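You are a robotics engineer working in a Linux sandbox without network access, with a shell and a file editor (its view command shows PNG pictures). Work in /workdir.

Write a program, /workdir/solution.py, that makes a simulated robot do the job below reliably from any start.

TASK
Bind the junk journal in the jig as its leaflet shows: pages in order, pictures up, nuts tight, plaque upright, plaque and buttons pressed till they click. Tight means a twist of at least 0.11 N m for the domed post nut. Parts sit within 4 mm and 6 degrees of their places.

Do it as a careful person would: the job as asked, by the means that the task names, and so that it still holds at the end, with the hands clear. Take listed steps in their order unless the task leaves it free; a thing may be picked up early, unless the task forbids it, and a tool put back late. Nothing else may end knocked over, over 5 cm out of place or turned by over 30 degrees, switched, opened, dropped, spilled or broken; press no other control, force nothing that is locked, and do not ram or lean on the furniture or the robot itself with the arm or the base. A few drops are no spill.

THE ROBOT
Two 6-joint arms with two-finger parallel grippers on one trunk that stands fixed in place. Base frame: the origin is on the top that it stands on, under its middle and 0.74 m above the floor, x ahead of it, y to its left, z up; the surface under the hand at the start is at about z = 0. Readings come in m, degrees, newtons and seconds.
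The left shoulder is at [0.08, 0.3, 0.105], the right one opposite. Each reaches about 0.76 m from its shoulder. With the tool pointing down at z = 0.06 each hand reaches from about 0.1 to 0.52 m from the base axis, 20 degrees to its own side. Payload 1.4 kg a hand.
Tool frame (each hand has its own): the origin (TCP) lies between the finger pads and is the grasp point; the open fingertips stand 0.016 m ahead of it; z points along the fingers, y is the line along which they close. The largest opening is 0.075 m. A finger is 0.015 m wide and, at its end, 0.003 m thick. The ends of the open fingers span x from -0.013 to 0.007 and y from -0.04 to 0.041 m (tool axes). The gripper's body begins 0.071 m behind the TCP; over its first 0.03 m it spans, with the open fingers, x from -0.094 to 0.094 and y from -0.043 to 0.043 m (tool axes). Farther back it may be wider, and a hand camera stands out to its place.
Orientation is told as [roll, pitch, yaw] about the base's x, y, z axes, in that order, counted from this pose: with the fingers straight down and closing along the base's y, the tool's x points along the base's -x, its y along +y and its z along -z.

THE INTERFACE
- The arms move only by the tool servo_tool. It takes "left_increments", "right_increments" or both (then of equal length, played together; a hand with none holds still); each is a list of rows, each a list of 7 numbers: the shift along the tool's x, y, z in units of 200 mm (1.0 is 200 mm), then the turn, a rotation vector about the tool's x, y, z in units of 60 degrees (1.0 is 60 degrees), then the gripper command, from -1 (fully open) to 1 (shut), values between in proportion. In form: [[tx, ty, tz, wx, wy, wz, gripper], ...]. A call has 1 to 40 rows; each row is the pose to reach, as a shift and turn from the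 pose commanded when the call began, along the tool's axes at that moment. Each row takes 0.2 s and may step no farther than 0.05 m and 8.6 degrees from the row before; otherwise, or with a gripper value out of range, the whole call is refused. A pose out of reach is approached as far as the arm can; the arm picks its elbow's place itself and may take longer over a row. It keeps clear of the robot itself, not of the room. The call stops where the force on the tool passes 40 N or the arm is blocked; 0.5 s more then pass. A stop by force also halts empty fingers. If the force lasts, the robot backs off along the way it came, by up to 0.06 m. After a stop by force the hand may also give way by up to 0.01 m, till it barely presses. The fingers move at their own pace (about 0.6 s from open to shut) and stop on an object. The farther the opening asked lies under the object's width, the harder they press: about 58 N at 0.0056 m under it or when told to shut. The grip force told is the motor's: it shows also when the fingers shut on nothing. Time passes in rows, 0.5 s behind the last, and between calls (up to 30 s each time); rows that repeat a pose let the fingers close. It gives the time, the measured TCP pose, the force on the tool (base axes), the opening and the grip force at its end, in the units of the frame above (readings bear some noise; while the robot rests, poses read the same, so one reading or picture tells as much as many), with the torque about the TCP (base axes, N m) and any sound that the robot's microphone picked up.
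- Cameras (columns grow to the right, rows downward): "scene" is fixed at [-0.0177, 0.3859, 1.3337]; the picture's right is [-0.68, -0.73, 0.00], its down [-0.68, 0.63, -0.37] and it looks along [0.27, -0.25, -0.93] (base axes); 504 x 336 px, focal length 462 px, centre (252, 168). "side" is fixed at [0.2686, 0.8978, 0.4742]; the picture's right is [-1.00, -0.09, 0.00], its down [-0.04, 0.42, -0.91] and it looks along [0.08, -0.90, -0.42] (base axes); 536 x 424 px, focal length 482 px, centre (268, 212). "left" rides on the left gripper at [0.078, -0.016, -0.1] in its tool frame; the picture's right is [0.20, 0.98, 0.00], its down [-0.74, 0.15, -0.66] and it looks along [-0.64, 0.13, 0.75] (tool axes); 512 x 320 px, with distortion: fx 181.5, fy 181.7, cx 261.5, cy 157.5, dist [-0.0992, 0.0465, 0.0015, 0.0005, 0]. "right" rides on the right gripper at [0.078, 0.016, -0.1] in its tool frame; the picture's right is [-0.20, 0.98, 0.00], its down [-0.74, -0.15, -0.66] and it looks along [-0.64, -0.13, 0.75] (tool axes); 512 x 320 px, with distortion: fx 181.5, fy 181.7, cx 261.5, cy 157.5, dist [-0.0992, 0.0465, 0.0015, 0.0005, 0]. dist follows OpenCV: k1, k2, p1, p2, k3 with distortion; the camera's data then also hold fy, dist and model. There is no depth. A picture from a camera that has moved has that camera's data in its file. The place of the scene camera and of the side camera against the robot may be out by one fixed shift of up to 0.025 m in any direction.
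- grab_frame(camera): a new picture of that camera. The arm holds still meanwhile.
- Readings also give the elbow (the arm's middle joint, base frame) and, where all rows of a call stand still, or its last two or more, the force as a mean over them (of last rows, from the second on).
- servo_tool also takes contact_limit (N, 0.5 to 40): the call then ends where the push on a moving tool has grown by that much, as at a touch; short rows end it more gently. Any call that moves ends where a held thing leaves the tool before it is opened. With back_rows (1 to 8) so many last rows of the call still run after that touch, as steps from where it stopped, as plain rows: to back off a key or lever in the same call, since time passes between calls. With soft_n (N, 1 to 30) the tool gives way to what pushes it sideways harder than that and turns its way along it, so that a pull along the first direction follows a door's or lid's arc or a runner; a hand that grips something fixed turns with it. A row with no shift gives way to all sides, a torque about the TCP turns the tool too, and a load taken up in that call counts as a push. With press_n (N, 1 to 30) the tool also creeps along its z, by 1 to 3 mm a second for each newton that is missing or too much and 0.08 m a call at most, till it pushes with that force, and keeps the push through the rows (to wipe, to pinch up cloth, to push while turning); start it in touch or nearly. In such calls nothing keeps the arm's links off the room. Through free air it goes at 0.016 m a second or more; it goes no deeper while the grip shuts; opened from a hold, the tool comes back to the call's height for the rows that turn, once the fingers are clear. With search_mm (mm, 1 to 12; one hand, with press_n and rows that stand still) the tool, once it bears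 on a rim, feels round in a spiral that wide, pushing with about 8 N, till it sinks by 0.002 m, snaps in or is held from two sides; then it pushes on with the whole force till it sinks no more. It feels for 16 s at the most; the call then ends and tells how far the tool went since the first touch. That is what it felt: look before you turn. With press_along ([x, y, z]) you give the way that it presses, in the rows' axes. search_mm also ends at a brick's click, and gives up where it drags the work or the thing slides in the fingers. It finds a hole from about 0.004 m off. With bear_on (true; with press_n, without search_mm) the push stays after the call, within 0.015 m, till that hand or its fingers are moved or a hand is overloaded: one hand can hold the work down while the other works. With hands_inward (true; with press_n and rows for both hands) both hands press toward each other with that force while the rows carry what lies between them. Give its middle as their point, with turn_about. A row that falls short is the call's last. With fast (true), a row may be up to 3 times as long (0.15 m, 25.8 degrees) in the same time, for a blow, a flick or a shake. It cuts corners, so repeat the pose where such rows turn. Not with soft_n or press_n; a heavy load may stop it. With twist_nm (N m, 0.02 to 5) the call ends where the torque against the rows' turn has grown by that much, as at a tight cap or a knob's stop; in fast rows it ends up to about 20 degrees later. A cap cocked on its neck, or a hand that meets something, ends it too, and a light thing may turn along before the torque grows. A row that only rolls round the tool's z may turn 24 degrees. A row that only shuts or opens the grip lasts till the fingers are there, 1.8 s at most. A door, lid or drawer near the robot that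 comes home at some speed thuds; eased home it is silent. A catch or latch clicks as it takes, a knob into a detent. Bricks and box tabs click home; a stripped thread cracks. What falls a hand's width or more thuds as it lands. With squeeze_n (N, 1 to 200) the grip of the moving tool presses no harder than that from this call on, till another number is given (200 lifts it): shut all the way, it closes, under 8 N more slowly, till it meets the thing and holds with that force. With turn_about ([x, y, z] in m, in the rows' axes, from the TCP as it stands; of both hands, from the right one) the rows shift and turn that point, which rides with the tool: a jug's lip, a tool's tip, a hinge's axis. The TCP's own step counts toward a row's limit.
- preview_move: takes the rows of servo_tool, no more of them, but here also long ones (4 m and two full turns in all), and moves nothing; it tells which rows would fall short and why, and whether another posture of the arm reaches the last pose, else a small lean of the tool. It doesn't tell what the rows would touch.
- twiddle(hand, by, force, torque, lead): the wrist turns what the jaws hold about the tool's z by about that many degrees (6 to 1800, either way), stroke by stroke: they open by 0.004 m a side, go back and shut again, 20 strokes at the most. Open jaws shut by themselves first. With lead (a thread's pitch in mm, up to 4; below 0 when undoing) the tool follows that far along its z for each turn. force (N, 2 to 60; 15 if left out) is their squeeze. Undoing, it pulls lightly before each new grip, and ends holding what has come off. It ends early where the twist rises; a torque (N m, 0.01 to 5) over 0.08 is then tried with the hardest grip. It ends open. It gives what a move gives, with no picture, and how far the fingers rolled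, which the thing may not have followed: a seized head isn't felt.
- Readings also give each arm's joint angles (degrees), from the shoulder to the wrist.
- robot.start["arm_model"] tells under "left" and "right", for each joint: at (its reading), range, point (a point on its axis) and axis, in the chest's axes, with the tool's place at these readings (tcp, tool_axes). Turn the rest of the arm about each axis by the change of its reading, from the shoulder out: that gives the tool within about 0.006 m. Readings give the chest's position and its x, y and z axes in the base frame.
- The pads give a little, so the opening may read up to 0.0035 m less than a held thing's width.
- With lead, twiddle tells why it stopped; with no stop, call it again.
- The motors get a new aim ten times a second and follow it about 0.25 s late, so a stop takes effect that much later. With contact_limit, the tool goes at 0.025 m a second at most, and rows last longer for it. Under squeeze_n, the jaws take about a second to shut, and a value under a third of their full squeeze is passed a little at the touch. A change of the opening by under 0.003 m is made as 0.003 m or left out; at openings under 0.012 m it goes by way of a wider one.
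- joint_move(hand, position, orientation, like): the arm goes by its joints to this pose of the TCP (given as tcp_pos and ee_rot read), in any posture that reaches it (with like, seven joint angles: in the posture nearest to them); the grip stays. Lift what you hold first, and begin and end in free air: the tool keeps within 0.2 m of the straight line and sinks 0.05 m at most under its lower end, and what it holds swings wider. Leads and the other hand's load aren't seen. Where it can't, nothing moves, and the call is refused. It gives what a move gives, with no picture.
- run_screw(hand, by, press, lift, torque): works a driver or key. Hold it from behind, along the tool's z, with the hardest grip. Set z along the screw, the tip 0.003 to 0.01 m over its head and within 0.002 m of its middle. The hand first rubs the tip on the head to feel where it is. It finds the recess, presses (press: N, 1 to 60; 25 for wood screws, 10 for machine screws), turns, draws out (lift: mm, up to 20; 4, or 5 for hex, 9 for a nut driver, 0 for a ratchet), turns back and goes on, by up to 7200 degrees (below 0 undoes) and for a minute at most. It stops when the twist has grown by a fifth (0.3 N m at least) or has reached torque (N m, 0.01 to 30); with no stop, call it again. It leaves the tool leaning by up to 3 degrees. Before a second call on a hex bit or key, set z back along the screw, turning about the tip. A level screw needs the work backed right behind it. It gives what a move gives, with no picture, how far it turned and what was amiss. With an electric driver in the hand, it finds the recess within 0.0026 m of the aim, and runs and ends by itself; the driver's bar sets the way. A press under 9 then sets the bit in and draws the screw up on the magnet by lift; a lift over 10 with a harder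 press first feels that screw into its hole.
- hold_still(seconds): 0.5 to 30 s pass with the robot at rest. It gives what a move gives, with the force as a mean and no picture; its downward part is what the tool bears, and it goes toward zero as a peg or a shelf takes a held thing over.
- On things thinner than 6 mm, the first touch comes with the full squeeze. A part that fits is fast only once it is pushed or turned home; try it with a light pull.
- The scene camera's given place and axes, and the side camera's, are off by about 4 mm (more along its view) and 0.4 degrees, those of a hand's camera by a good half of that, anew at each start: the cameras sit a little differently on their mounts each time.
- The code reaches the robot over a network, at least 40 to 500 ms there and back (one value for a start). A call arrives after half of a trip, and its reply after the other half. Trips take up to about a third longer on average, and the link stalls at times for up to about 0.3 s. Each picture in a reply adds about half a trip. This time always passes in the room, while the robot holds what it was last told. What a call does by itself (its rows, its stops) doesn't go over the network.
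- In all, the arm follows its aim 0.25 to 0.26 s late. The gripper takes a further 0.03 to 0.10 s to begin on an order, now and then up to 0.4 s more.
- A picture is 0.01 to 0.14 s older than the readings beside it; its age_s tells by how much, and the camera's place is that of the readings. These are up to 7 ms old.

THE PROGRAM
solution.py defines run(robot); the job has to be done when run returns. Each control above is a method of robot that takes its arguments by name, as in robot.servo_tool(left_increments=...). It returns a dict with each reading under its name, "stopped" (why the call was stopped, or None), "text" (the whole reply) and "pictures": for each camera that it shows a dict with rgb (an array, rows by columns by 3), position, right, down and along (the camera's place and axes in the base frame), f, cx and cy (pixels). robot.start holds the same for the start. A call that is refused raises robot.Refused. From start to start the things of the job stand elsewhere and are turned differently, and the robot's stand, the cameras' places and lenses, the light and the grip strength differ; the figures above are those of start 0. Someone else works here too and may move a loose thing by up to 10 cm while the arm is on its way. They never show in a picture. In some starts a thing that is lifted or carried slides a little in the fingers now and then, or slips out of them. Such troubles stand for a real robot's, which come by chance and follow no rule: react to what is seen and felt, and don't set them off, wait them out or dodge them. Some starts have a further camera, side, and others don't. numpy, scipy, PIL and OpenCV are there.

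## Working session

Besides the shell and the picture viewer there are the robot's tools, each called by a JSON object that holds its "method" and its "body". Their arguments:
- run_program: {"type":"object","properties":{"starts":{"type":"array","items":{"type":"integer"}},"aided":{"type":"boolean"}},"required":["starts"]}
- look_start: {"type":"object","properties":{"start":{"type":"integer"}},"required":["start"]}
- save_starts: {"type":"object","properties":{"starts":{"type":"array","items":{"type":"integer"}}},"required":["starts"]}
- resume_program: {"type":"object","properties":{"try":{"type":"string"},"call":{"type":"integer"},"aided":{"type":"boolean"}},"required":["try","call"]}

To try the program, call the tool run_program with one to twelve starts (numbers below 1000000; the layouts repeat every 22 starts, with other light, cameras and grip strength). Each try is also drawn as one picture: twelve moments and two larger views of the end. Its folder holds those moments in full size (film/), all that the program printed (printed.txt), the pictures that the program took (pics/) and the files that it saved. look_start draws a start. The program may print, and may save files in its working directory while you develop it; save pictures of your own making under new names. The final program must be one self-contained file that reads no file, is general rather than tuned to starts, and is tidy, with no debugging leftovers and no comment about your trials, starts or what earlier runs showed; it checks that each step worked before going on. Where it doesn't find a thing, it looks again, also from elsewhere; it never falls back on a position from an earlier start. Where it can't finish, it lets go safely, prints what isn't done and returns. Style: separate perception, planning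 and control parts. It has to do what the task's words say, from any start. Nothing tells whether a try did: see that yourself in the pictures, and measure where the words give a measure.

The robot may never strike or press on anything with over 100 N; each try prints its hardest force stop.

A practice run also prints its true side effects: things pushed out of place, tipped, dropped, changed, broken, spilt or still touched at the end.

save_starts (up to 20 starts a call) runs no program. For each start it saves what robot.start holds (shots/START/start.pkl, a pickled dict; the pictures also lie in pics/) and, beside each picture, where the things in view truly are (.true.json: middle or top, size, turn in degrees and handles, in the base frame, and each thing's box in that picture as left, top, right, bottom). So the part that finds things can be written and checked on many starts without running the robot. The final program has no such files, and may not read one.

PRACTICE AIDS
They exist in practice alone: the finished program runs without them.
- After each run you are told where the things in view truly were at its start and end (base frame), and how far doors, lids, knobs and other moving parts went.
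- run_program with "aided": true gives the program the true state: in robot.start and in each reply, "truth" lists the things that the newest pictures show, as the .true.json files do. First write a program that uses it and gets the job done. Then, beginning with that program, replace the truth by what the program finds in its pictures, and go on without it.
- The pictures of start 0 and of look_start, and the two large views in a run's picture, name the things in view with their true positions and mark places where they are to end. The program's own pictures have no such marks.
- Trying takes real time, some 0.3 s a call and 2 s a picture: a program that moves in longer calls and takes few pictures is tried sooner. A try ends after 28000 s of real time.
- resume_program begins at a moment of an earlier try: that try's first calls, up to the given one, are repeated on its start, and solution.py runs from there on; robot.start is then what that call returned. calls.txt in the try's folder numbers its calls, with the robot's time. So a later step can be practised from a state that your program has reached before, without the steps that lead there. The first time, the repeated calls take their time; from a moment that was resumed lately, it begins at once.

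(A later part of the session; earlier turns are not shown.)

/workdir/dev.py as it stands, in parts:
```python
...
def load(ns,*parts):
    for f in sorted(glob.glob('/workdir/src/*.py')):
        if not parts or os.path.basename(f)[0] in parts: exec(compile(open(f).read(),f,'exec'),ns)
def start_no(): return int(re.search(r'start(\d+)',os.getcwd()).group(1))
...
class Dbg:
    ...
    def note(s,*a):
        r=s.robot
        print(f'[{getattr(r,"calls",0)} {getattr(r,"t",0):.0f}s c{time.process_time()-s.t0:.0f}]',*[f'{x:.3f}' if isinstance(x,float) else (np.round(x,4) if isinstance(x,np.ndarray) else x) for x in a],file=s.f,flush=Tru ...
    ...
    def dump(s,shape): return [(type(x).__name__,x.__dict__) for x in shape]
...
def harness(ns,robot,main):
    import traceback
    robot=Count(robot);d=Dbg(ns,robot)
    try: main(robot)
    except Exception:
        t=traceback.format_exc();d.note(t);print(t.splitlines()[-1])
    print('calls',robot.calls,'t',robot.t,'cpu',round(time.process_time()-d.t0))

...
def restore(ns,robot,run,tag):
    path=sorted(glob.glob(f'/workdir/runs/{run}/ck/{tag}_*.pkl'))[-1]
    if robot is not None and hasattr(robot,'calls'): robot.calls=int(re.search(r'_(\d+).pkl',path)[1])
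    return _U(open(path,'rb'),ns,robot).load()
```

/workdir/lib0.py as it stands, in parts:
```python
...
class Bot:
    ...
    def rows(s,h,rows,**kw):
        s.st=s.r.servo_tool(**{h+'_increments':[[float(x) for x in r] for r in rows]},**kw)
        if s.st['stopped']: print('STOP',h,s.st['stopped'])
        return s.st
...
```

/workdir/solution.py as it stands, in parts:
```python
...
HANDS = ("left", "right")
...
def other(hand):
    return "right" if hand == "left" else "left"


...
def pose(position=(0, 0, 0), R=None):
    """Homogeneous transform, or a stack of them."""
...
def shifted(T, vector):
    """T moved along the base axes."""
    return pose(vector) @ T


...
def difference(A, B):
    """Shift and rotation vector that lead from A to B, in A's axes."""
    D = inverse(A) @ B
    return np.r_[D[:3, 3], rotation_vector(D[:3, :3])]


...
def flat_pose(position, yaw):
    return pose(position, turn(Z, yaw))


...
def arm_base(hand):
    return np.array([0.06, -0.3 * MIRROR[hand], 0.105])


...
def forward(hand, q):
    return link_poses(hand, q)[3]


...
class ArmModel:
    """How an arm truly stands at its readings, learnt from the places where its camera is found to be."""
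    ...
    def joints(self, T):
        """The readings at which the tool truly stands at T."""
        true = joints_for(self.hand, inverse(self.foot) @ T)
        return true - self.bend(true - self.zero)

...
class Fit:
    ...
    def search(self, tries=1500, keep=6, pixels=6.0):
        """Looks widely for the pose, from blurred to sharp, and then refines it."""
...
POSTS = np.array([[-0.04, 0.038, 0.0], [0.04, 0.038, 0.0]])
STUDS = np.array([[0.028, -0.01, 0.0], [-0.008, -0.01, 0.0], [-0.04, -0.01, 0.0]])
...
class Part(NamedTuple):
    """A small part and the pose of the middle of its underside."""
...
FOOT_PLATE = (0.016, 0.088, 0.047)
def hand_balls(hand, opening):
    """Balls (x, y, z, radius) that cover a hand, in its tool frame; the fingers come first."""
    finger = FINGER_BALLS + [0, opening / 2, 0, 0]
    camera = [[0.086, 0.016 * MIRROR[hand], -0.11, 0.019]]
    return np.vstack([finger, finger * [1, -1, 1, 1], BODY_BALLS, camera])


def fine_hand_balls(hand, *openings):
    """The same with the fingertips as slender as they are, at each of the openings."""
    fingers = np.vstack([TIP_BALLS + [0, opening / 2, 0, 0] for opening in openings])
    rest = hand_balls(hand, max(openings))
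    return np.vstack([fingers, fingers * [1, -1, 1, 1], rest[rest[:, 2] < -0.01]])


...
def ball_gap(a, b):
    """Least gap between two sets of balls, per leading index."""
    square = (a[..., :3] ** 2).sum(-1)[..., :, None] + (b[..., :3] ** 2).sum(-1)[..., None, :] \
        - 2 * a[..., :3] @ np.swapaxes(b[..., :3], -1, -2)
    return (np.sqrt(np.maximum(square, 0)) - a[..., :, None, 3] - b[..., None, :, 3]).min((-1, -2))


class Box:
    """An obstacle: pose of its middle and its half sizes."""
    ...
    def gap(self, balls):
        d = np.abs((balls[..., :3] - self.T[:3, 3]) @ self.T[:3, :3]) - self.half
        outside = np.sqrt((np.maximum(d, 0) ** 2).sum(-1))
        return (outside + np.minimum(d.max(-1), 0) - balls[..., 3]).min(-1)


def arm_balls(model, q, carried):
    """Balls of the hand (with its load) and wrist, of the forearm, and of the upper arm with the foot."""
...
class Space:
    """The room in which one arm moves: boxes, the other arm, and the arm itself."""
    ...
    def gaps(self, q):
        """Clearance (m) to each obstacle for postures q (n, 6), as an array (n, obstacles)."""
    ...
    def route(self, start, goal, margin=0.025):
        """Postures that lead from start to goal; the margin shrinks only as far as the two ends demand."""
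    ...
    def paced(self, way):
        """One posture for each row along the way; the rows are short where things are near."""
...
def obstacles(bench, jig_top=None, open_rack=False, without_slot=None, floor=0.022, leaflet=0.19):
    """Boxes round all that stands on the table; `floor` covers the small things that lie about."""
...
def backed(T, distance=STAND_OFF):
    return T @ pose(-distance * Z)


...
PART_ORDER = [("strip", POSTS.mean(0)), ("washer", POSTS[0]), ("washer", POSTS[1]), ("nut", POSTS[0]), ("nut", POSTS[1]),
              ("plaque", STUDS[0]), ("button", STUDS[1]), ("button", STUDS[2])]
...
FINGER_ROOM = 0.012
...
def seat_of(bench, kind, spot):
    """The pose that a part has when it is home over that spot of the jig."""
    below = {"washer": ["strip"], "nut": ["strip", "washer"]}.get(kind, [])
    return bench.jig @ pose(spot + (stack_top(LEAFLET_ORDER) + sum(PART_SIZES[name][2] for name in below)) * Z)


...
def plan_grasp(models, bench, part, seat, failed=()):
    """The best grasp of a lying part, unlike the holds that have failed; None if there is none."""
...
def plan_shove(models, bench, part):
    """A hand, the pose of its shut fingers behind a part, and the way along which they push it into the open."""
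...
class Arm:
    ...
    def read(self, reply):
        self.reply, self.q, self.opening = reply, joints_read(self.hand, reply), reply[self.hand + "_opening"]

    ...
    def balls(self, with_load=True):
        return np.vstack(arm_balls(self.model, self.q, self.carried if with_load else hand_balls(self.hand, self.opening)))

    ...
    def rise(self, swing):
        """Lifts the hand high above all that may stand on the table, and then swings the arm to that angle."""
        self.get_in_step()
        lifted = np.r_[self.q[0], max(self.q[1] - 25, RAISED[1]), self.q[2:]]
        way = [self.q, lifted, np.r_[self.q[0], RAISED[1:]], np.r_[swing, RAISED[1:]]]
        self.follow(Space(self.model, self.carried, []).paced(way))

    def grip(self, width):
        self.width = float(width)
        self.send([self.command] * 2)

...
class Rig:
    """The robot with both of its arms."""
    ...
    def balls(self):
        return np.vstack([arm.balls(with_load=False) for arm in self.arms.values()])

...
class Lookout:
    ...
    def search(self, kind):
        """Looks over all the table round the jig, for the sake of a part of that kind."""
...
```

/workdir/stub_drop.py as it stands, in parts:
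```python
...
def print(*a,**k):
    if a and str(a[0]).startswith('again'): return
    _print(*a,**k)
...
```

```bash
cd /workdir; cat t51.py | head -30; cat > stub_prev3.py <<'E'
import os;os.environ['OPENBLAS_NUM_THREADS']='1'
import sys;sys.path.insert(0,'/workdir')
import dev,pickle,re
DEV={}
dev.load(globals());cv2.setNumThreads(1)
def main(robot):
    N=dev.start_no();rng=np.random.default_rng(N);rig=Rig(robot)
    lk=dev.restore(globals(),None,{47:'024_start47'}.get(N,f'029_start{N}'),'p4');b=lk.bench;M=lk.place.rig.models
    for m in M.values(): m.pinch_middle=0.
    b.hints=[];b.mounted=[Part(k,seat_of(b,k,s)) for k,s in PART_ORDER[:3]]
    for a in rig.arms.values(): a.rise(-30)
    def allowed(hand,tools,width):
        arm=rig.arms[hand];T0=forward(hand,arm.q);Q=M[hand].joints(np.array(tools))
        sp=Space(M[hand],hand_balls(hand,width),obstacles(b),rig.arms[other(hand)].balls())
        try: path=sp.paced(sp.route(arm.q,Q[0]))
        except Trouble: return 'NOWAY'
        path=path[np.linspace(0,len(path)-1,25).astype(int)];rows=[]
        for x in [*path,*Q[1:]]:
            d=difference(T0,forward(hand,x));rows.append([*(d[:3]/.2).tolist(),*(np.degrees(d[3:])/60).tolist(),1-2*width/.075])
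        t=robot.r.preview_move(**{hand+'_increments':rows})['text']
        m=re.search(r'row (\d+): ([^;]*); short by ([.\d]+) m and ([.\d]+)',t)
        g=Space(M[hand],fine_hand_balls(hand,width),[],own_gap=0).gaps(Q)[:,0].min()
        return (f'STOP row{m[1]}/{len(rows)} {m[2][-12:]} {m[3]}' if m else 'ok')+f' g{g*1e3:.0f}'
    for n in range(36):
        kind=('button','nut','plaque')[n%3];side=rng.choice([-1,1]) if abs(b.jig[1,3])<.2 else -1
        if b.jig[1,3]>0: side=1
        p=np.array([rng.uniform(.112,.15)+.012*(kind=='plaque'),side*rng.uniform(.17,.42),0])
        part=Part(kind,flat_pose(p,rng.uniform(0,360)));seat=seat_of(b,kind,POSTS[0] if kind=='nut' else STUDS[0])
        g=plan_grasp(M,b,part,seat);txt=f'{kind} {p[:2].round(3)} '
        if g:
            T=part.T@g.hold.T;txt+=f'grasp {g.hold.hand[0]} final{int(g.final)} '+allowed(g.hold.hand,[backed(T,d) for d in(.05,.04,.03,.02,.01,0)],g.width+FINGER_ROOM)
        try:
            h,way=plan_shove(M,b,part);T=part.T@h.T
            txt+=f' | shove {h.hand[0]} {way[:2].round(2)} '+allowed(h.hand,[backed(T,d) for d in(.03,.02,.01,0)]+[shifted(T,way*k/4) for k in(1,2,3,4)],0.)
        except Trouble: txt+=' | noshove'
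        note(txt)
def run(robot): dev.harness(globals(),robot,main)
E
cp stub_prev3.py solution.py
```

```text
from t50 import *
import glob,os
def runs():
    out={}
    for d in sorted(glob.glob('runs/02[49]_start*')):
        if glob.glob(d+'/ck/p4_*'): out[int(d.split('start')[1])%22]=os.path.basename(d)
    return out
def fixup(pl):
    for m in pl.rig.models.values():
        if not hasattr(m,'pinch_middle'): m.pinch_middle,m.pinch_weight=0.,8.
def free_at(b,kind,T):
    pts=apply(T,part_outline(kind));bl=np.c_[pts,np.full(len(pts),.004)]
    boxes=[Box(b.jig,JIG_SIZE*[.5,.5,1]),Box(b.rack,RACK_SIZE*[.5,.5,1]),Box(b.tray,TRAY_SIZE*[.5,.5,3]),Box(b.jig,(.105,.011,.03))]+[Box(pose(arm_base(h)*[1,1,0]),(.037,.1,.05)) for h in HANDS]+[Box(pose(),(.05,.05,.06))]
    rel=(T-b.jig)[:3,3]
    return min(x.gap(bl) for x in boxes)>0 and T[0,3]>.03 and rel[0]<.215 and rel[1]<.345
def cases(lay,run,n,rng):
    pl,b=state(run,'p4');fixup(pl)
    H=b.likely_hints()
    for h in H:
        kind={'brass':'nut'}.get(h.look,h.look);got=0
        for _ in range(200):
            d=turn(Z,rng.uniform(0,360))@X*rng.uniform(.05,.1)
            T=flat_pose((h.T[:3,3]+d)*[1,1,0],rng.uniform(0,360))
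            if free_at(b,kind,T):
                b.hints=[x for x in H if x is not h];yield pl,b,Part(kind,T);got+=1
                if got==n: break
def seat_for(b,kind): return seat_of(b,kind,{'nut':POSTS[1],'plaque':STUDS[0],'button':STUDS[1]}[kind])
if __name__=='__main__':
    R=runs();print(len(R),sorted(R));bad=[];tot=0
    for lay,run in sorted(R.items()):
```

{"method": "run_program", "body": {"starts": [47,58]}}

```text
start 47: the program ran to its end; ended at 282 s after 49 calls; force stops 0; side effects: none; picture: runs/036_start47/film.png
truly, at the start (base frame, m): blue card page middle [0.344, -0.137, 0.098], turned -72.0 degrees; ledger page middle [0.198, -0.184, 0.074], turned -72.0 degrees; red card page middle [0.417, -0.114, 0.11], turned -72.0 degrees; green card page middle [0.296, -0.153, 0.09], turned -72.0 degrees; ledger page middle [0.223, -0.176, 0.078], turned -72.0 degrees; pink card page middle [0.393, -0.122, 0.106], turned -72.0 degrees; ledger page middle [0.247, -0.168, 0.082], turned -72.0 degrees; yellow card page middle [0.32, -0.145, 0.094], turned -72.0 degrees; purple card page middle [0.369, -0.13, 0.102], turned -72.0 degrees; ledger page middle [0.271, -0.161, 0.086], turned -72.0 degrees; front cover middle [0.44, -0.107, 0.117], turned -72.0 degrees; spine strip middle [0.409, 0.343, 0.018], turned -99.0 degrees; brass washer middle [0.436, 0.258, 0.018], turned 81.0 degrees; brass washer middle [0.392, 0.265, 0.018], turned 81.0 degrees; domed post nut middle [0.459, 0.072, 0.009], turned 170.0 degrees; snap button middle [0.162, 0.076, 0.004], turned -50.0 degrees
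truly, at the end (base frame, m): blue card page middle [0.344, -0.137, 0.098], turned -72.0 degrees; ledger page middle [0.198, -0.184, 0.074], turned -72.0 degrees; red card page middle [0.417, -0.114, 0.11], turned -72.0 degrees; green card page middle [0.296, -0.153, 0.09], turned -72.0 degrees; ledger page middle [0.223, -0.176, 0.078], turned -72.0 degrees; pink card page middle [0.393, -0.122, 0.106], turned -72.0 degrees; ledger page middle [0.247, -0.168, 0.082], turned -72.0 degrees; yellow card page middle [0.32, -0.145, 0.094], turned -72.0 degrees; purple card page middle [0.369, -0.13, 0.102], turned -72.0 degrees; ledger page middle [0.271, -0.161, 0.086], turned -72.0 degrees; front cover middle [0.44, -0.107, 0.117], turned -72.0 degrees; spine strip middle [0.409, 0.343, 0.018], turned -99.0 degrees; brass washer middle [0.436, 0.258, 0.018], turned 81.0 degrees; brass washer middle [0.392, 0.265, 0.018], turned 81.0 degrees; domed post nut middle [0.459, 0.072, 0.009], turned 170.0 degrees; snap button middle [0.162, 0.076, 0.004], turned -50.0 degrees
calls 4 t 9.3 cpu 262

start 58: the program ran to its end; ended at 278 s after 68 calls; force stops 0; side effects: none; picture: runs/036_start58/film.png
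truly, at the start (base frame, m): blue card page middle [0.367, -0.414, 0.098], turned -73.0 degrees; ledger page middle [0.221, -0.459, 0.074], turned -73.0 degrees; red card page middle [0.44, -0.392, 0.11], turned -73.0 degrees; green card page middle [0.319, -0.429, 0.09], turned -73.0 degrees; ledger page middle [0.245, -0.452, 0.078], turned -73.0 degrees; pink card page middle [0.416, -0.399, 0.106], turned -73.0 degrees; ledger page middle [0.27, -0.444, 0.082], turned -73.0 degrees; yellow card page middle [0.343, -0.422, 0.094], turned -73.0 degrees; purple card page middle [0.392, -0.407, 0.102], turned -73.0 degrees; ledger page middle [0.294, -0.437, 0.086], turned -73.0 degrees; front cover middle [0.464, -0.385, 0.117], turned -73.0 degrees; spine strip middle [0.258, 0.094, 0.018], turned -56.0 degrees; domed post nut middle [0.129, -0.21, 0.009], turned 37.0 degrees; snap button middle [0.456, -0.126, 0.004], turned 120.0 degrees; domed post nut middle [0.478, -0.202, 0.009], turned 24.0 degrees; snap button middle [0.272, -0.269, 0.004], turned 98.0 degrees
truly, at the end (base frame, m): blue card page middle [0.367, -0.414, 0.098], turned -73.0 degrees; ledger page middle [0.221, -0.459, 0.074], turned -73.0 degrees; red card page middle [0.44, -0.392, 0.11], turned -73.0 degrees; green card page middle [0.319, -0.429, 0.09], turned -73.0 degrees; ledger page middle [0.245, -0.452, 0.078], turned -73.0 degrees; pink card page middle [0.416, -0.399, 0.106], turned -73.0 degrees; ledger page middle [0.27, -0.444, 0.082], turned -73.0 degrees; yellow card page middle [0.343, -0.422, 0.094], turned -73.0 degrees; purple card page middle [0.392, -0.407, 0.102], turned -73.0 degrees; ledger page middle [0.294, -0.437, 0.086], turned -73.0 degrees; front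 cover middle [0.464, -0.385, 0.117], turned -73.0 degrees; spine strip middle [0.258, 0.094, 0.018], turned -56.0 degrees; domed post nut middle [0.129, -0.21, 0.009], turned 37.0 degrees; snap button middle [0.456, -0.126, 0.004], turned 120.0 degrees; domed post nut middle [0.478, -0.202, 0.009], turned 24.0 degrees; snap button middle [0.272, -0.269, 0.004], turned 98.0 degrees
calls 4 t 10.3 cpu 261
```

```bash
cd /workdir; cp /tmp/solution_034.py solution.py; for s in 47 58; do echo == $s; cut -d']' -f2- runs/036_start$s/log.txt | sed 's/  */ /g; s/robot.s body/body/g' | sort -k2,2; done
```

```text
== 47
 nut [0.114 0.369] | noshove
 nut [0.114 0.377] | noshove
 nut [0.117 0.234] | noshove
 button [0.118 0.289] | noshove
 nut [0.125 0.213] grasp l final1 ok g12 | shove l [0.03 0.04] STOP row25/32 body 0.007 g12
 plaque [0.126 0.247] grasp l final0 ok g10 | noshove
 button [0.128 0.396] | shove l [ 0.04 -0.04] STOP row24/32 body 0.006 g7
 nut [0.128 0.248] grasp l final0 ok g10 | noshove
 plaque [0.128 0.209] grasp l final1 ok g18 | shove l [0.04 0.02] ok g11
 button [0.129 0.397] grasp l final1 STOP row30/30 body 0.004 g11 | shove l [-0.01 0.05] STOP row31/32 body 0.009 g10
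 nut [0.13 0.271] | noshove
 button [0.132 0.412] grasp l final1 ok g17 | shove l [0.05 0. ] ok g13
 button [0.133 0.198] grasp l final1 ok g24 | shove l [ 0.01 -0.05] STOP row26/32 body 0.01 g13
 button [0.133 0.306] | noshove
 button [0.134 0.236] grasp l final1 ok g18 | shove l [0. 0.03] STOP row24/32 body 0.006 g12
 button [0.136 0.229] grasp l final1 ok g18 | shove l [0.02 0.03] STOP row26/32 body 0.004 g13
 nut [0.136 0.363] | shove l [-0. -0.03] STOP row31/32 body 0.007 g12
 button [0.137 0.254] grasp l final1 ok g11 | shove l [0. 0.03] STOP row22/32 body 0.006 g10
 nut [0.137 0.283] | shove l [-0. -0.05] STOP row28/32 body 0.012 g9
 button [0.141 0.286] | shove l [ 0.01 -0.05] STOP row26/32 body 0.004 g13
 button [0.142 0.308] | shove l [0. 0.03] STOP row26/32 body 0.011 g15
 plaque [0.142 0.295] | shove l [0. 0.05] STOP row23/32 body 0.008 g14
 plaque [0.142 0.369] | shove l [ 0.01 -0.03] ok g14
 plaque [0.143 0.215] grasp l final1 ok g30 | shove l [-0. -0.05] ok g17
 nut [0.147 0.232] grasp l final1 ok g15 | shove l [ 0.03 -0.04] STOP row21/32 body 0.004 g10
 button [0.148 0.279] | shove l [ 0.03 -0.04] STOP row27/32 body 0.008 g15
 nut [0.148 0.344] | shove l [0.01 0.05] STOP row26/32 body 0.009 g10
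 nut [0.148 0.406] grasp l final1 ok g26 | shove l [0.01 0.05] STOP row24/32 body 0.005 g23
 nut [0.149 0.25 ] grasp l final0 ok g17 | shove l [ 0.03 -0.04] STOP row23/32 body 0.009 g10
 plaque [0.15 0.307] | shove l [ 0.01 -0.05] STOP row26/32 body 0.01 g12
 plaque [0.151 0.277] | shove l [ 0.01 -0.05] STOP row26/32 body 0.007 g17
 plaque [0.157 0.281] | shove l [ 0.03 -0.04] STOP row25/32 body 0.004 g14
 plaque [0.157 0.406] grasp l final1 ok g26 | shove l [0.01 0.05] ok g25
 plaque [0.158 0.218] grasp l final0 STOP row27/30 body 0.005 g19 | shove l [ 0.03 -0.04] STOP row22/32 body 0.007 g12
 plaque [0.16 0.291] | shove l [ 0.03 -0.04] STOP row26/32 body 0.012 g13
 plaque [0.161 0.282] grasp l final1 STOP row27/30 body 0.004 g13 | shove l [ 0.03 -0.04] STOP row27/32 body 0.011 g17
 move l 15 q [-30. -35. 85. 81. 90. -1.] err [-0.21 0.24 -0.42 -0.59 0.1 0.59] hd [-1. -1. 1. 1. 1. -1.] mm [2.2 1.8 3.2] [0. 0. 0. 0. 0. 0. 0.2 0.33 0.45 0.4 0.42 0.4 ]
 move r 15 q [-29. -35. 85. 80. 91. -0.] err [-0.99 0.19 -0.1 0.41 -1.2 0.16] hd [-1. -1. 1. -1. 1. -1.] mm [-0.2 0.8 -1.1] [0. 0. 0. 0. 0. 0. 0.2 0.33 0.45 0.4 0.42 0.4 ]
== 58
 button [ 0.115 -0.204] grasp r final1 STOP row26/30 body 0.012 g12 | shove r [0. 0.05] ok g13
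 button [ 0.122 -0.278] | noshove
 button [ 0.122 -0.408] grasp r final1 ok g20 | shove r [ 0.03 -0.04] STOP row20/32 body 0.007 g14
 button [ 0.131 -0.196] grasp r final1 ok g26 | shove r [0.01 0.05] STOP row23/32 body 0.004 g18
 button [ 0.138 -0.193] grasp r final1 STOP row27/30 body 0.007 g27 | shove r [0.03 0.04] STOP row23/32 body 0.008 g21
 nut [ 0.131 -0.309] grasp r final0 STOP row26/30 body 0.01 g13 | shove r [ 0.01 -0.05] STOP row16/32 body 0.007 g11
 nut [ 0.134 -0.398] grasp r final1 ok g22 | shove r [ 0.01 -0.05] STOP row18/32 body 0.004 g12
 nut [ 0.14 -0.385] grasp r final1 STOP row24/30 body 0.004 g17 | shove r [-0. -0.05] STOP row22/32 body 0.006 g13
 nut [ 0.144 -0.205] grasp r final1 STOP row26/30 body 0.005 g20 | shove r [0.01 0.05] STOP row23/32 body 0.007 g20
 nut [ 0.144 -0.209] grasp r final1 ok g27 | shove r [0.01 0.05] STOP row23/32 body 0.01 g18
 plaque [ 0.128 -0.26 ] | shove r [ 0.02 -0.03] ok g12
 plaque [ 0.135 -0.254] | shove r [0.01 0.05] STOP row22/32 body 0.006 g14
 plaque [ 0.139 -0.262] grasp r final1 ok g26 | shove r [0.03 0.04] STOP row22/32 body 0.007 g13
 plaque [ 0.141 -0.222] grasp r final1 STOP row25/30 body 0.005 g10 | shove r [0.05 0.01] STOP row22/32 body 0.008 g17
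 plaque [ 0.142 -0.417] grasp r final1 STOP row28/30 body 0.004 g19 | shove r [ 0.01 -0.05] STOP row19/32 body 0.007 g15
 plaque [ 0.144 -0.401] grasp r final1 ok g22 | shove r [-0. -0.05] STOP row23/32 body 0.009 g15
 plaque [ 0.152 -0.289] grasp r final1 ok g19 | shove r [0.04 0.02] STOP row25/32 body 0.003 g17
 button [0.114 0.174] grasp l final0 ok g31 | shove l [ 0.04 -0.04] STOP row22/32 body 0.004 g16
 nut [0.115 0.374] | shove l [ 0.01 -0.05] STOP row22/32 body 0.009 g13
 nut [0.117 0.404] grasp l final0 STOP row24/30 body 0.008 g19 | shove l [0. 0.05] STOP row22/32 body 0.007 g18
 button [0.121 0.253] grasp l final0 ok g12 | noshove
 button [0.124 0.239] grasp l final0 ok g19 | shove r [0.04 0.04] STOP row25/32 body 0.009 g20
 button [0.124 0.246] grasp l final0 STOP row23/30 body 0.005 g11 | shove l [-0.02 -0.02] STOP row18/32 body 0.008 g10
 button [0.124 0.334] | shove l [0. 0.05] STOP row24/32 body 0.014 g10
 nut [0.125 0.364] grasp l final0 STOP row24/30 body 0.003 g10 | shove l [ 0.04 -0.04] STOP row21/32 body 0.007 g16
 nut [0.126 0.361] grasp l final0 STOP row26/30 body 0.01 g11 | shove l [ 0.04 -0.04] STOP row21/32 body 0.007 g17
 plaque [0.129 0.22 ] grasp l final0 ok g17 | shove r [0.04 0.04] ok g24
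 nut [0.133 0.406] grasp l final0 STOP row27/30 body 0.008 g30 | shove l [0.03 0.04] STOP row20/32 body 0.005 g12
 plaque [0.136 0.246] grasp l final0 STOP row24/30 body 0.006 g17 | shove r [0.04 0.04] STOP row25/32 body 0.004 g20
 nut [0.138 0.273] grasp l final0 STOP row24/30 body 0.01 g11 | shove r [0.01 0.05] STOP row31/32 he other arm 0.013 g42
 nut [0.14 0.184] grasp l final0 STOP row28/30 body 0.007 g17 | shove l [ 0.03 -0.04] STOP row21/32 body 0.005 g25
 button [0.145 0.231] grasp l final0 ok g24 | shove l [ 0.04 -0.04] STOP row20/32 body 0.008 g16
 button [0.145 0.288] grasp l final0 STOP row24/30 body 0.008 g13 | shove r [0.02 0.03] STOP row30/32 he other arm 0.011 g44
 plaque [0.148 0.224] grasp l final0 ok g27 | shove l [-0. -0.05] STOP row24/32 body 0.008 g13
 plaque [0.16 0.338] | shove l [ 0.02 -0.02] STOP row27/32 body 0.005 g16
 plaque [0.161 0.4 ] grasp l final0 ok g24 | shove l [0. 0.05] STOP row23/32 body 0.009 g23
 move l 15 q [-29. -35. 85. 79. 91. 0.] err [-0.78 0.37 -0.41 0.67 -1.42 -0.49] hd [-1. -1. 1. -1. 1. -1.] mm [-0. -1.6 -0.7] [0. 0. 0. 0. 0. 0. 0.2 0.33 0.45 0.4 0.42 0.4 ]
 move r 22 q [-30. -35. 85. 80. 89. -0.] err [ 0.09 0.38 -0.15 -0.09 0.79 0.11] hd [ 1. -1. 1. 1. -1. 1.] mm [ 0.6 -2.6 -0. ] [0. 0. 0. 0. 0. 0. 0.2 0.33 0.45 0.4 0.42 0.4 ]
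```

```bash
cd /workdir; python - <<'E'
s=open('stub_prev3.py').read()
s=s.replace("T0=forward(hand,arm.q)","T0=arm.command")
s=s.replace("        m=re.search(","        out.append((hand,np.array([*path,*Q[1:]]),t,rig.arms[other(hand)].q,width))\n        m=re.search(")
s=s.replace("    def allowed(","    out=[]\n    def allowed(")
s=s.replace("        note(txt)\n","        note(txt)\n    pickle.dump(out,open('prev.pkl','wb'))\n")
s=s.replace("range(36)","range(48)").replace("rng.uniform(.112,.15)","rng.uniform(.115,.17)")
open('stub_prev3.py','w').write(s)
E
cp stub_prev3.py solution.py
```

```text
(no output)
```

{"method": "run_program", "body": {"starts": [47,58]}}

```text
start 47: the program ran to its end; ended at 413 s after 83 calls; force stops 0; side effects: none; picture: runs/037_start47/film.png
truly, at the start (base frame, m): blue card page middle [0.344, -0.137, 0.098], turned -72.0 degrees; ledger page middle [0.198, -0.184, 0.074], turned -72.0 degrees; red card page middle [0.417, -0.114, 0.11], turned -72.0 degrees; green card page middle [0.296, -0.153, 0.09], turned -72.0 degrees; ledger page middle [0.223, -0.176, 0.078], turned -72.0 degrees; pink card page middle [0.393, -0.122, 0.106], turned -72.0 degrees; ledger page middle [0.247, -0.168, 0.082], turned -72.0 degrees; yellow card page middle [0.32, -0.145, 0.094], turned -72.0 degrees; purple card page middle [0.369, -0.13, 0.102], turned -72.0 degrees; ledger page middle [0.271, -0.161, 0.086], turned -72.0 degrees; front cover middle [0.44, -0.107, 0.117], turned -72.0 degrees; spine strip middle [0.409, 0.343, 0.018], turned -99.0 degrees; brass washer middle [0.436, 0.258, 0.018], turned 81.0 degrees; brass washer middle [0.392, 0.265, 0.018], turned 81.0 degrees; domed post nut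 middle [0.459, 0.072, 0.009], turned 170.0 degrees; snap button middle [0.162, 0.076, 0.004], turned -50.0 degrees
truly, at the end (base frame, m): blue card page middle [0.344, -0.137, 0.098], turned -72.0 degrees; ledger page middle [0.198, -0.184, 0.074], turned -72.0 degrees; red card page middle [0.417, -0.114, 0.11], turned -72.0 degrees; green card page middle [0.296, -0.153, 0.09], turned -72.0 degrees; ledger page middle [0.223, -0.176, 0.078], turned -72.0 degrees; pink card page middle [0.393, -0.122, 0.106], turned -72.0 degrees; ledger page middle [0.247, -0.168, 0.082], turned -72.0 degrees; yellow card page middle [0.32, -0.145, 0.094], turned -72.0 degrees; purple card page middle [0.369, -0.13, 0.102], turned -72.0 degrees; ledger page middle [0.271, -0.161, 0.086], turned -72.0 degrees; front cover middle [0.44, -0.107, 0.117], turned -72.0 degrees; spine strip middle [0.409, 0.343, 0.018], turned -99.0 degrees; brass washer middle [0.436, 0.258, 0.018], turned 81.0 degrees; brass washer middle [0.392, 0.265, 0.018], turned 81.0 degrees; domed post nut middle [0.459, 0.072, 0.009], turned 170.0 degrees; snap button middle [0.162, 0.076, 0.004], turned -50.0 degrees
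calls 4 t 9.3 cpu 385

start 58: the program ran to its end; ended at 393 s after 94 calls; force stops 0; side effects: none; picture: runs/037_start58/film.png
truly, at the start (base frame, m): blue card page middle [0.367, -0.414, 0.098], turned -73.0 degrees; ledger page middle [0.221, -0.459, 0.074], turned -73.0 degrees; red card page middle [0.44, -0.392, 0.11], turned -73.0 degrees; green card page middle [0.319, -0.429, 0.09], turned -73.0 degrees; ledger page middle [0.245, -0.452, 0.078], turned -73.0 degrees; pink card page middle [0.416, -0.399, 0.106], turned -73.0 degrees; ledger page middle [0.27, -0.444, 0.082], turned -73.0 degrees; yellow card page middle [0.343, -0.422, 0.094], turned -73.0 degrees; purple card page middle [0.392, -0.407, 0.102], turned -73.0 degrees; ledger page middle [0.294, -0.437, 0.086], turned -73.0 degrees; front cover middle [0.464, -0.385, 0.117], turned -73.0 degrees; spine strip middle [0.258, 0.094, 0.018], turned -56.0 degrees; domed post nut middle [0.129, -0.21, 0.009], turned 37.0 degrees; snap button middle [0.456, -0.126, 0.004], turned 120.0 degrees; domed post nut middle [0.478, -0.202, 0.009], turned 24.0 degrees; snap button middle [0.272, -0.269, 0.004], turned 98.0 degrees
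truly, at the end (base frame, m): blue card page middle [0.367, -0.414, 0.098], turned -73.0 degrees; ledger page middle [0.221, -0.459, 0.074], turned -73.0 degrees; red card page middle [0.44, -0.392, 0.11], turned -73.0 degrees; green card page middle [0.319, -0.429, 0.09], turned -73.0 degrees; ledger page middle [0.245, -0.452, 0.078], turned -73.0 degrees; pink card page middle [0.416, -0.399, 0.106], turned -73.0 degrees; ledger page middle [0.27, -0.444, 0.082], turned -73.0 degrees; yellow card page middle [0.343, -0.422, 0.094], turned -73.0 degrees; purple card page middle [0.392, -0.407, 0.102], turned -73.0 degrees; ledger page middle [0.294, -0.437, 0.086], turned -73.0 degrees; front cover middle [0.464, -0.385, 0.117], turned -73.0 degrees; spine strip middle [0.258, 0.094, 0.018], turned -56.0 degrees; domed post nut middle [0.129, -0.21, 0.009], turned 37.0 degrees; snap button middle [0.456, -0.126, 0.004], turned 120.0 degrees; domed post nut middle [0.478, -0.202, 0.009], turned 24.0 degrees; snap button middle [0.272, -0.269, 0.004], turned 98.0 degrees
calls 4 t 10.3 cpu 373
```

```bash
cd /workdir; cp /tmp/solution_034.py solution.py; cat > t68.py <<'E'
from t50 import *
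import re,collections
D=pickle.load(open('runs/037_start47/prev.pkl','rb'))+pickle.load(open('runs/037_start58/prev.pkl','rb'))
M={h:ArmModel(h,pose()) for h in HANDS}
def feats(hand,q,w):
    c=hand_balls(hand,w);o,f,i=arm_balls(M[hand],q,c);pl=Box(pose(arm_base(hand)*[1,1,0]+.003*X),FOOT_PLATE)
    P=dict(fing=o[:26],body=o[26:32],motor=o[32:36],cam=o[36:40],wrist=o[40:],fore=f[:6])
    T=dict(foot=i[-2:],sh=i[:2],up=i[2:4],elb=i[4:6]);F={}
    for a,A in P.items():
        F[a+'-plate']=pl.gap(A)-.016
        for b,B in T.items():
            if a!='fore' or b in('foot','sh'): F[a+'-'+b]=ball_gap(A,B)
    return F
if __name__=='__main__':
  G=collections.defaultdict(list);n=0
  for hand,Q,t,oq,w in D:
    m=re.search(r'row (\d+): ([^;]*); short by ([.\d]+) m and ([.\d]+)',t)
    if m and 'body' not in m[2]: continue
    if not m: F=min((feats(hand,q,w) for q in Q[-8:]),key=lambda F:min(F.values()));k=min(F,key=F.get);G['free',k].append(F[k]);continue
    q=Q[int(m[1])-1];F=feats(hand,q,w);k=sorted(F,key=F.get);G['stop',k[0]].append(F[k[0]]+float(m[3]))
    if F[k[0]]+float(m[3])>.022 and n<14: n+=1;print(hand[0],m[1],m[3],m[4],q.round(),[(a,round(F[a]*1e3)) for a in k[:3]])
  for k in sorted(G): print(k,len(G[k]),(np.percentile(G[k],[0,10,50,90,100])*1e3).round())
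E
python t68.py
```

```text
l 22 0.01 2.0 [ -5.  -9. 139.  71.  83.  42.] [('body-sh', 33), ('fing-sh', 38), ('fing-plate', 48)]
l 26 0.005 0.0 [-47. -15. 140.  71.  83.  21.] [('fing-sh', 19), ('cam-up', 24), ('cam-sh', 25)]
l 28 0.011 0.0 [-28.   1. 141.  64.  94.  23.] [('cam-sh', 16), ('fing-plate', 29), ('cam-up', 32)]
l 23 0.009 2.0 [-12.  -7. 140.  71.  86.  36.] [('body-sh', 29), ('fing-sh', 31), ('fing-foot', 40)]
l 23 0.008 2.0 [  5. -10. 141.  70.  78.  52.] [('body-sh', 34), ('fing-plate', 40), ('fing-sh', 44)]
l 24 0.006 2.0 [ -6. -19. 144.  65. 106. -43.] [('body-sh', 31), ('fing-sh', 46), ('cam-sh', 47)]
l 26 0.01 0.0 [-43. -31. 142.  66.  92. -46.] [('fing-plate', 20), ('fing-sh', 28), ('body-sh', 31)]
l 26 0.009 0.0 [-21.  -5. 142.  69.  91.  29.] [('body-sh', 23), ('fing-foot', 23), ('fing-sh', 26)]
l 24 0.005 2.0 [  0. -18. 142.  67. 104. -36.] [('body-sh', 30), ('cam-sh', 32), ('cam-up', 33)]
l 22 0.008 2.0 [ -6.  -9. 139.  71.  83.  42.] [('body-sh', 33), ('fing-sh', 38), ('fing-plate', 49)]
l 27 0.013 0.0 [-47.  -8. 142.  67.  77.  28.] [('fing-sh', 15), ('fing-plate', 23), ('fing-foot', 25)]
l 25 0.004 1.0 [-29.  -2. 136.  71.  95.  22.] [('cam-sh', 22), ('cam-up', 25), ('fing-plate', 35)]
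l 25 0.004 1.0 [-26.  -4. 139.  71.  93.  25.] [('cam-sh', 24), ('cam-up', 28), ('fing-foot', 30)]
l 26 0.012 1.0 [ 19. -16. 141.  69. 102. -33.] [('cam-up', 24), ('fing-sh', 24), ('cam-sh', 27)]
('free', 'body-sh') 27 [10. 15. 24. 33. 43.]
('free', 'cam-plate') 5 [17. 17. 18. 27. 33.]
('free', 'cam-sh') 36 [10. 12. 19. 34. 37.]
('free', 'fing-plate') 13 [15. 18. 26. 35. 55.]
('free', 'fing-sh') 5 [22. 23. 38. 41. 42.]
('free', 'fore-sh') 1 [195. 195. 195. 195. 195.]
('stop', 'body-sh') 25 [27. 30. 40. 43. 46.]
('stop', 'cam-sh') 8 [20. 21. 26. 29. 32.]
('stop', 'cam-up') 8 [21. 23. 29. 36. 37.]
('stop', 'fing-plate') 16 [24. 30. 37. 47. 56.]
('stop', 'fing-sh') 21 [17. 21. 29. 38. 45.]
('stop', 'wrist-elb') 4 [175. 176. 179. 179. 179.]
```

```bash
cd /workdir; sed -e 's/for hand,Q,t,oq,w in D:/for hand,Q,t,oq,w in [d[:4]+(.075,) for d in D]:/' t68.py > t69.py; python t69.py
```

```text
l 27 0.013 0.0 [-47.  -8. 142.  67.  77.  28.] [('fing-sh', 12), ('fing-plate', 19), ('fing-foot', 21)]
r 26 0.009 0.0 [-34. -27. 144.  63.  77. -56.] [('fing-sh', 17), ('body-sh', 29), ('fing-foot', 40)]
l 25 0.008 293.0 [ 64. -25. 137.  71.  90. -90.] [('fing-sh', 32), ('fing-plate', 38), ('body-sh', 61)]
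r 27 0.009 0.0 [ 78.  24. 115.  -7.  76.   6.] [('wrist-elb', 170), ('wrist-up', 184), ('fore-sh', 188)]
r 26 0.007 0.0 [ 76.  25. 111.  -5.  75.   5.] [('wrist-elb', 172), ('wrist-up', 191), ('fore-sh', 193)]
r 27 0.008 0.0 [ 77.  25. 113.  -6.  75.   5.] [('wrist-elb', 171), ('wrist-up', 187), ('fore-sh', 191)]
r 26 0.004 0.0 [ 76.  24. 113.  -5.  75.   5.] [('wrist-elb', 171), ('wrist-up', 188), ('fore-sh', 191)]
r 26 0.009 0.0 [-24. -38. 151.  53.  96. -35.] [('cam-sh', 14), ('body-sh', 24), ('fing-sh', 29)]
('free', 'body-sh') 1 [10. 10. 10. 10. 10.]
('free', 'cam-plate') 4 [17. 17. 17. 18. 18.]
('free', 'cam-sh') 18 [10. 12. 18. 29. 36.]
('free', 'fing-foot') 5 [ 3.  6. 10. 15. 15.]
('free', 'fing-plate') 30 [ 1.  5. 13. 25. 54.]
('free', 'fing-sh') 28 [11. 14. 19. 35. 38.]
('free', 'fore-sh') 1 [195. 195. 195. 195. 195.]
('stop', 'cam-sh') 1 [23. 23. 23. 23. 23.]
('stop', 'fing-plate') 26 [ 5.  7. 11. 17. 19.]
('stop', 'fing-sh') 51 [12. 14. 16. 21. 40.]
('stop', 'wrist-elb') 4 [175. 176. 179. 179. 179.]
```

```bash
cd /workdir; cat > stub_prev4.py <<'E'
import os;os.environ['OPENBLAS_NUM_THREADS']='1'
import sys;sys.path.insert(0,'/workdir')
import dev,pickle,re
DEV={}
dev.load(globals());cv2.setNumThreads(1)
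def main(robot):
    rig=Rig(robot);out=[]
    for a in rig.arms.values(): a.rise(-30)
    for n,(hand,Q,t,oq,w) in sorted(enumerate(pickle.load(open('/workdir/runs/037_start47/prev.pkl','rb'))+pickle.load(open('/workdir/runs/037_start58/prev.pkl','rb'))),key=lambda d:d[1][4]):
        arm=rig.arms[hand];rows=[]
        if arm.width!=w: arm.grip(w);arm.grip(w)
        for x in Q:
            d=difference(arm.command,forward(hand,x));rows.append([*(d[:3]/.2).tolist(),*(np.degrees(d[3:])/60).tolist(),1-2*w/.075])
        out.append((hand,Q,robot.r.preview_move(**{hand+'_increments':rows})['text'],oq,w))
    pickle.dump(out,open('prev.pkl','wb'))
def run(robot): dev.harness(globals(),robot,main)
E
cp stub_prev4.py solution.py
```

```text
(no output)
```

{"method": "run_program", "body": {"starts": [58]}}

```text
start 58: the program ran to its end; ended at 49 s after 189 calls; force stops 0; side effects: none; picture: runs/038_start58/film.png
truly, at the start (base frame, m): blue card page middle [0.367, -0.414, 0.098], turned -73.0 degrees; ledger page middle [0.221, -0.459, 0.074], turned -73.0 degrees; red card page middle [0.44, -0.392, 0.11], turned -73.0 degrees; green card page middle [0.319, -0.429, 0.09], turned -73.0 degrees; ledger page middle [0.245, -0.452, 0.078], turned -73.0 degrees; pink card page middle [0.416, -0.399, 0.106], turned -73.0 degrees; ledger page middle [0.27, -0.444, 0.082], turned -73.0 degrees; yellow card page middle [0.343, -0.422, 0.094], turned -73.0 degrees; purple card page middle [0.392, -0.407, 0.102], turned -73.0 degrees; ledger page middle [0.294, -0.437, 0.086], turned -73.0 degrees; front cover middle [0.464, -0.385, 0.117], turned -73.0 degrees; spine strip middle [0.258, 0.094, 0.018], turned -56.0 degrees; domed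 post nut middle [0.129, -0.21, 0.009], turned 37.0 degrees; snap button middle [0.456, -0.126, 0.004], turned 120.0 degrees; domed post nut middle [0.478, -0.202, 0.009], turned 24.0 degrees; snap button middle [0.272, -0.269, 0.004], turned 98.0 degrees
truly, at the end (base frame, m): blue card page middle [0.367, -0.414, 0.098], turned -73.0 degrees; ledger page middle [0.221, -0.459, 0.074], turned -73.0 degrees; red card page middle [0.44, -0.392, 0.11], turned -73.0 degrees; green card page middle [0.319, -0.429, 0.09], turned -73.0 degrees; ledger page middle [0.245, -0.452, 0.078], turned -73.0 degrees; pink card page middle [0.416, -0.399, 0.106], turned -73.0 degrees; ledger page middle [0.27, -0.444, 0.082], turned -73.0 degrees; yellow card page middle [0.343, -0.422, 0.094], turned -73.0 degrees; purple card page middle [0.392, -0.407, 0.102], turned -73.0 degrees; ledger page middle [0.294, -0.437, 0.086], turned -73.0 degrees; front cover middle [0.464, -0.385, 0.117], turned -73.0 degrees; spine strip middle [0.258, 0.094, 0.018], turned -56.0 degrees; domed post nut middle [0.129, -0.21, 0.009], turned 37.0 degrees; snap button middle [0.456, -0.126, 0.004], turned 120.0 degrees; domed post nut middle [0.478, -0.202, 0.009], turned 24.0 degrees; snap button middle [0.272, -0.269, 0.004], turned 98.0 degrees
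calls 20 t 48.4 cpu 1
```

```bash
cd /workdir; cp /tmp/solution_034.py solution.py; sed -e "s#^D=.*#D=pickle.load(open('runs/038_start58/prev.pkl','rb'))#" t68.py > t69.py; python t69.py; python - <<'E'
import pickle,collections
c=collections.Counter((len(Q),'ok' if 'every' in t else 'other' if 'other arm' in t else 'stop') for h,Q,t,_,w in pickle.load(open('/workdir/runs/038_start58/prev.pkl','rb')));print(c)
E
cat runs/037_start*/log.txt | grep -v move | awk '{g=/grasp/;s=!/noshove/;c[g" "s]++}END{for(k in c)print "grasp,shove",k,c[k]}'; grep -h noshove runs/037_start*/log.txt | grep -v grasp | cut -d']' -f2-3
```

```text
l 29 0.012 0.0 [ -6.  -7. 148.  63.  84.  42.] [('body-sh', 12), ('fing-plate', 23), ('fing-sh', 30)]
l 28 0.012 0.0 [ 26. -25. 148.  67. 105.  79.] [('body-sh', 11), ('fing-sh', 29), ('motor-sh', 39)]
l 29 0.012 0.0 [-49. -12. 146.  67.  89.  49.] [('body-sh', 12), ('fing-plate', 23), ('fing-sh', 25)]
l 25 0.005 313.0 [ 71. -17. 136.  71.  82. -75.] [('fing-plate', 24), ('body-sh', 53), ('fing-sh', 59)]
r 26 0.009 0.0 [-24. -38. 151.  53.  96. -35.] [('cam-sh', 14), ('body-sh', 24), ('cam-foot', 38)]
l 25 0.008 293.0 [ 64. -25. 137.  71.  90. -90.] [('fing-plate', 48), ('fing-sh', 53), ('body-sh', 61)]
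l 28 0.013 0.0 [-46.  -8. 144.  65.  77.  29.] [('fing-sh', 15), ('fing-plate', 19), ('fing-foot', 23)]
('free', 'body-sh') 62 [10. 12. 18. 29. 43.]
('free', 'cam-plate') 5 [17. 17. 18. 27. 33.]
('free', 'cam-sh') 48 [10. 11. 18. 33. 37.]
('free', 'fing-plate') 28 [11. 15. 20. 31. 55.]
('free', 'fing-sh') 7 [16. 16. 26. 41. 42.]
('free', 'fore-sh') 1 [195. 195. 195. 195. 195.]
('free', 'wrist-elb') 4 [167. 168. 169. 171. 171.]
('stop', 'body-sh') 6 [17. 18. 22. 24. 24.]
('stop', 'cam-sh') 2 [20. 20. 21. 22. 23.]
('stop', 'fing-plate') 2 [29. 31. 42. 53. 56.]
('stop', 'fing-sh') 4 [14. 15. 19. 26. 28.]
Counter({(32, 'ok'): 81, (30, 'ok'): 74, (32, 'stop'): 8, (30, 'stop'): 6})
grasp,shove 1 0 1
grasp,shove 1 1 79
grasp,shove 0 0 6
grasp,shove 0 1 10
 nut [0.118 0.377]  | noshove
 nut [0.117 0.369]  | noshove
 nut [0.123 0.234]  | noshove
 button [0.124 0.289]  | noshove
 button [0.141 0.335]  | noshove
 nut [ 0.119 -0.284]  | noshove
```

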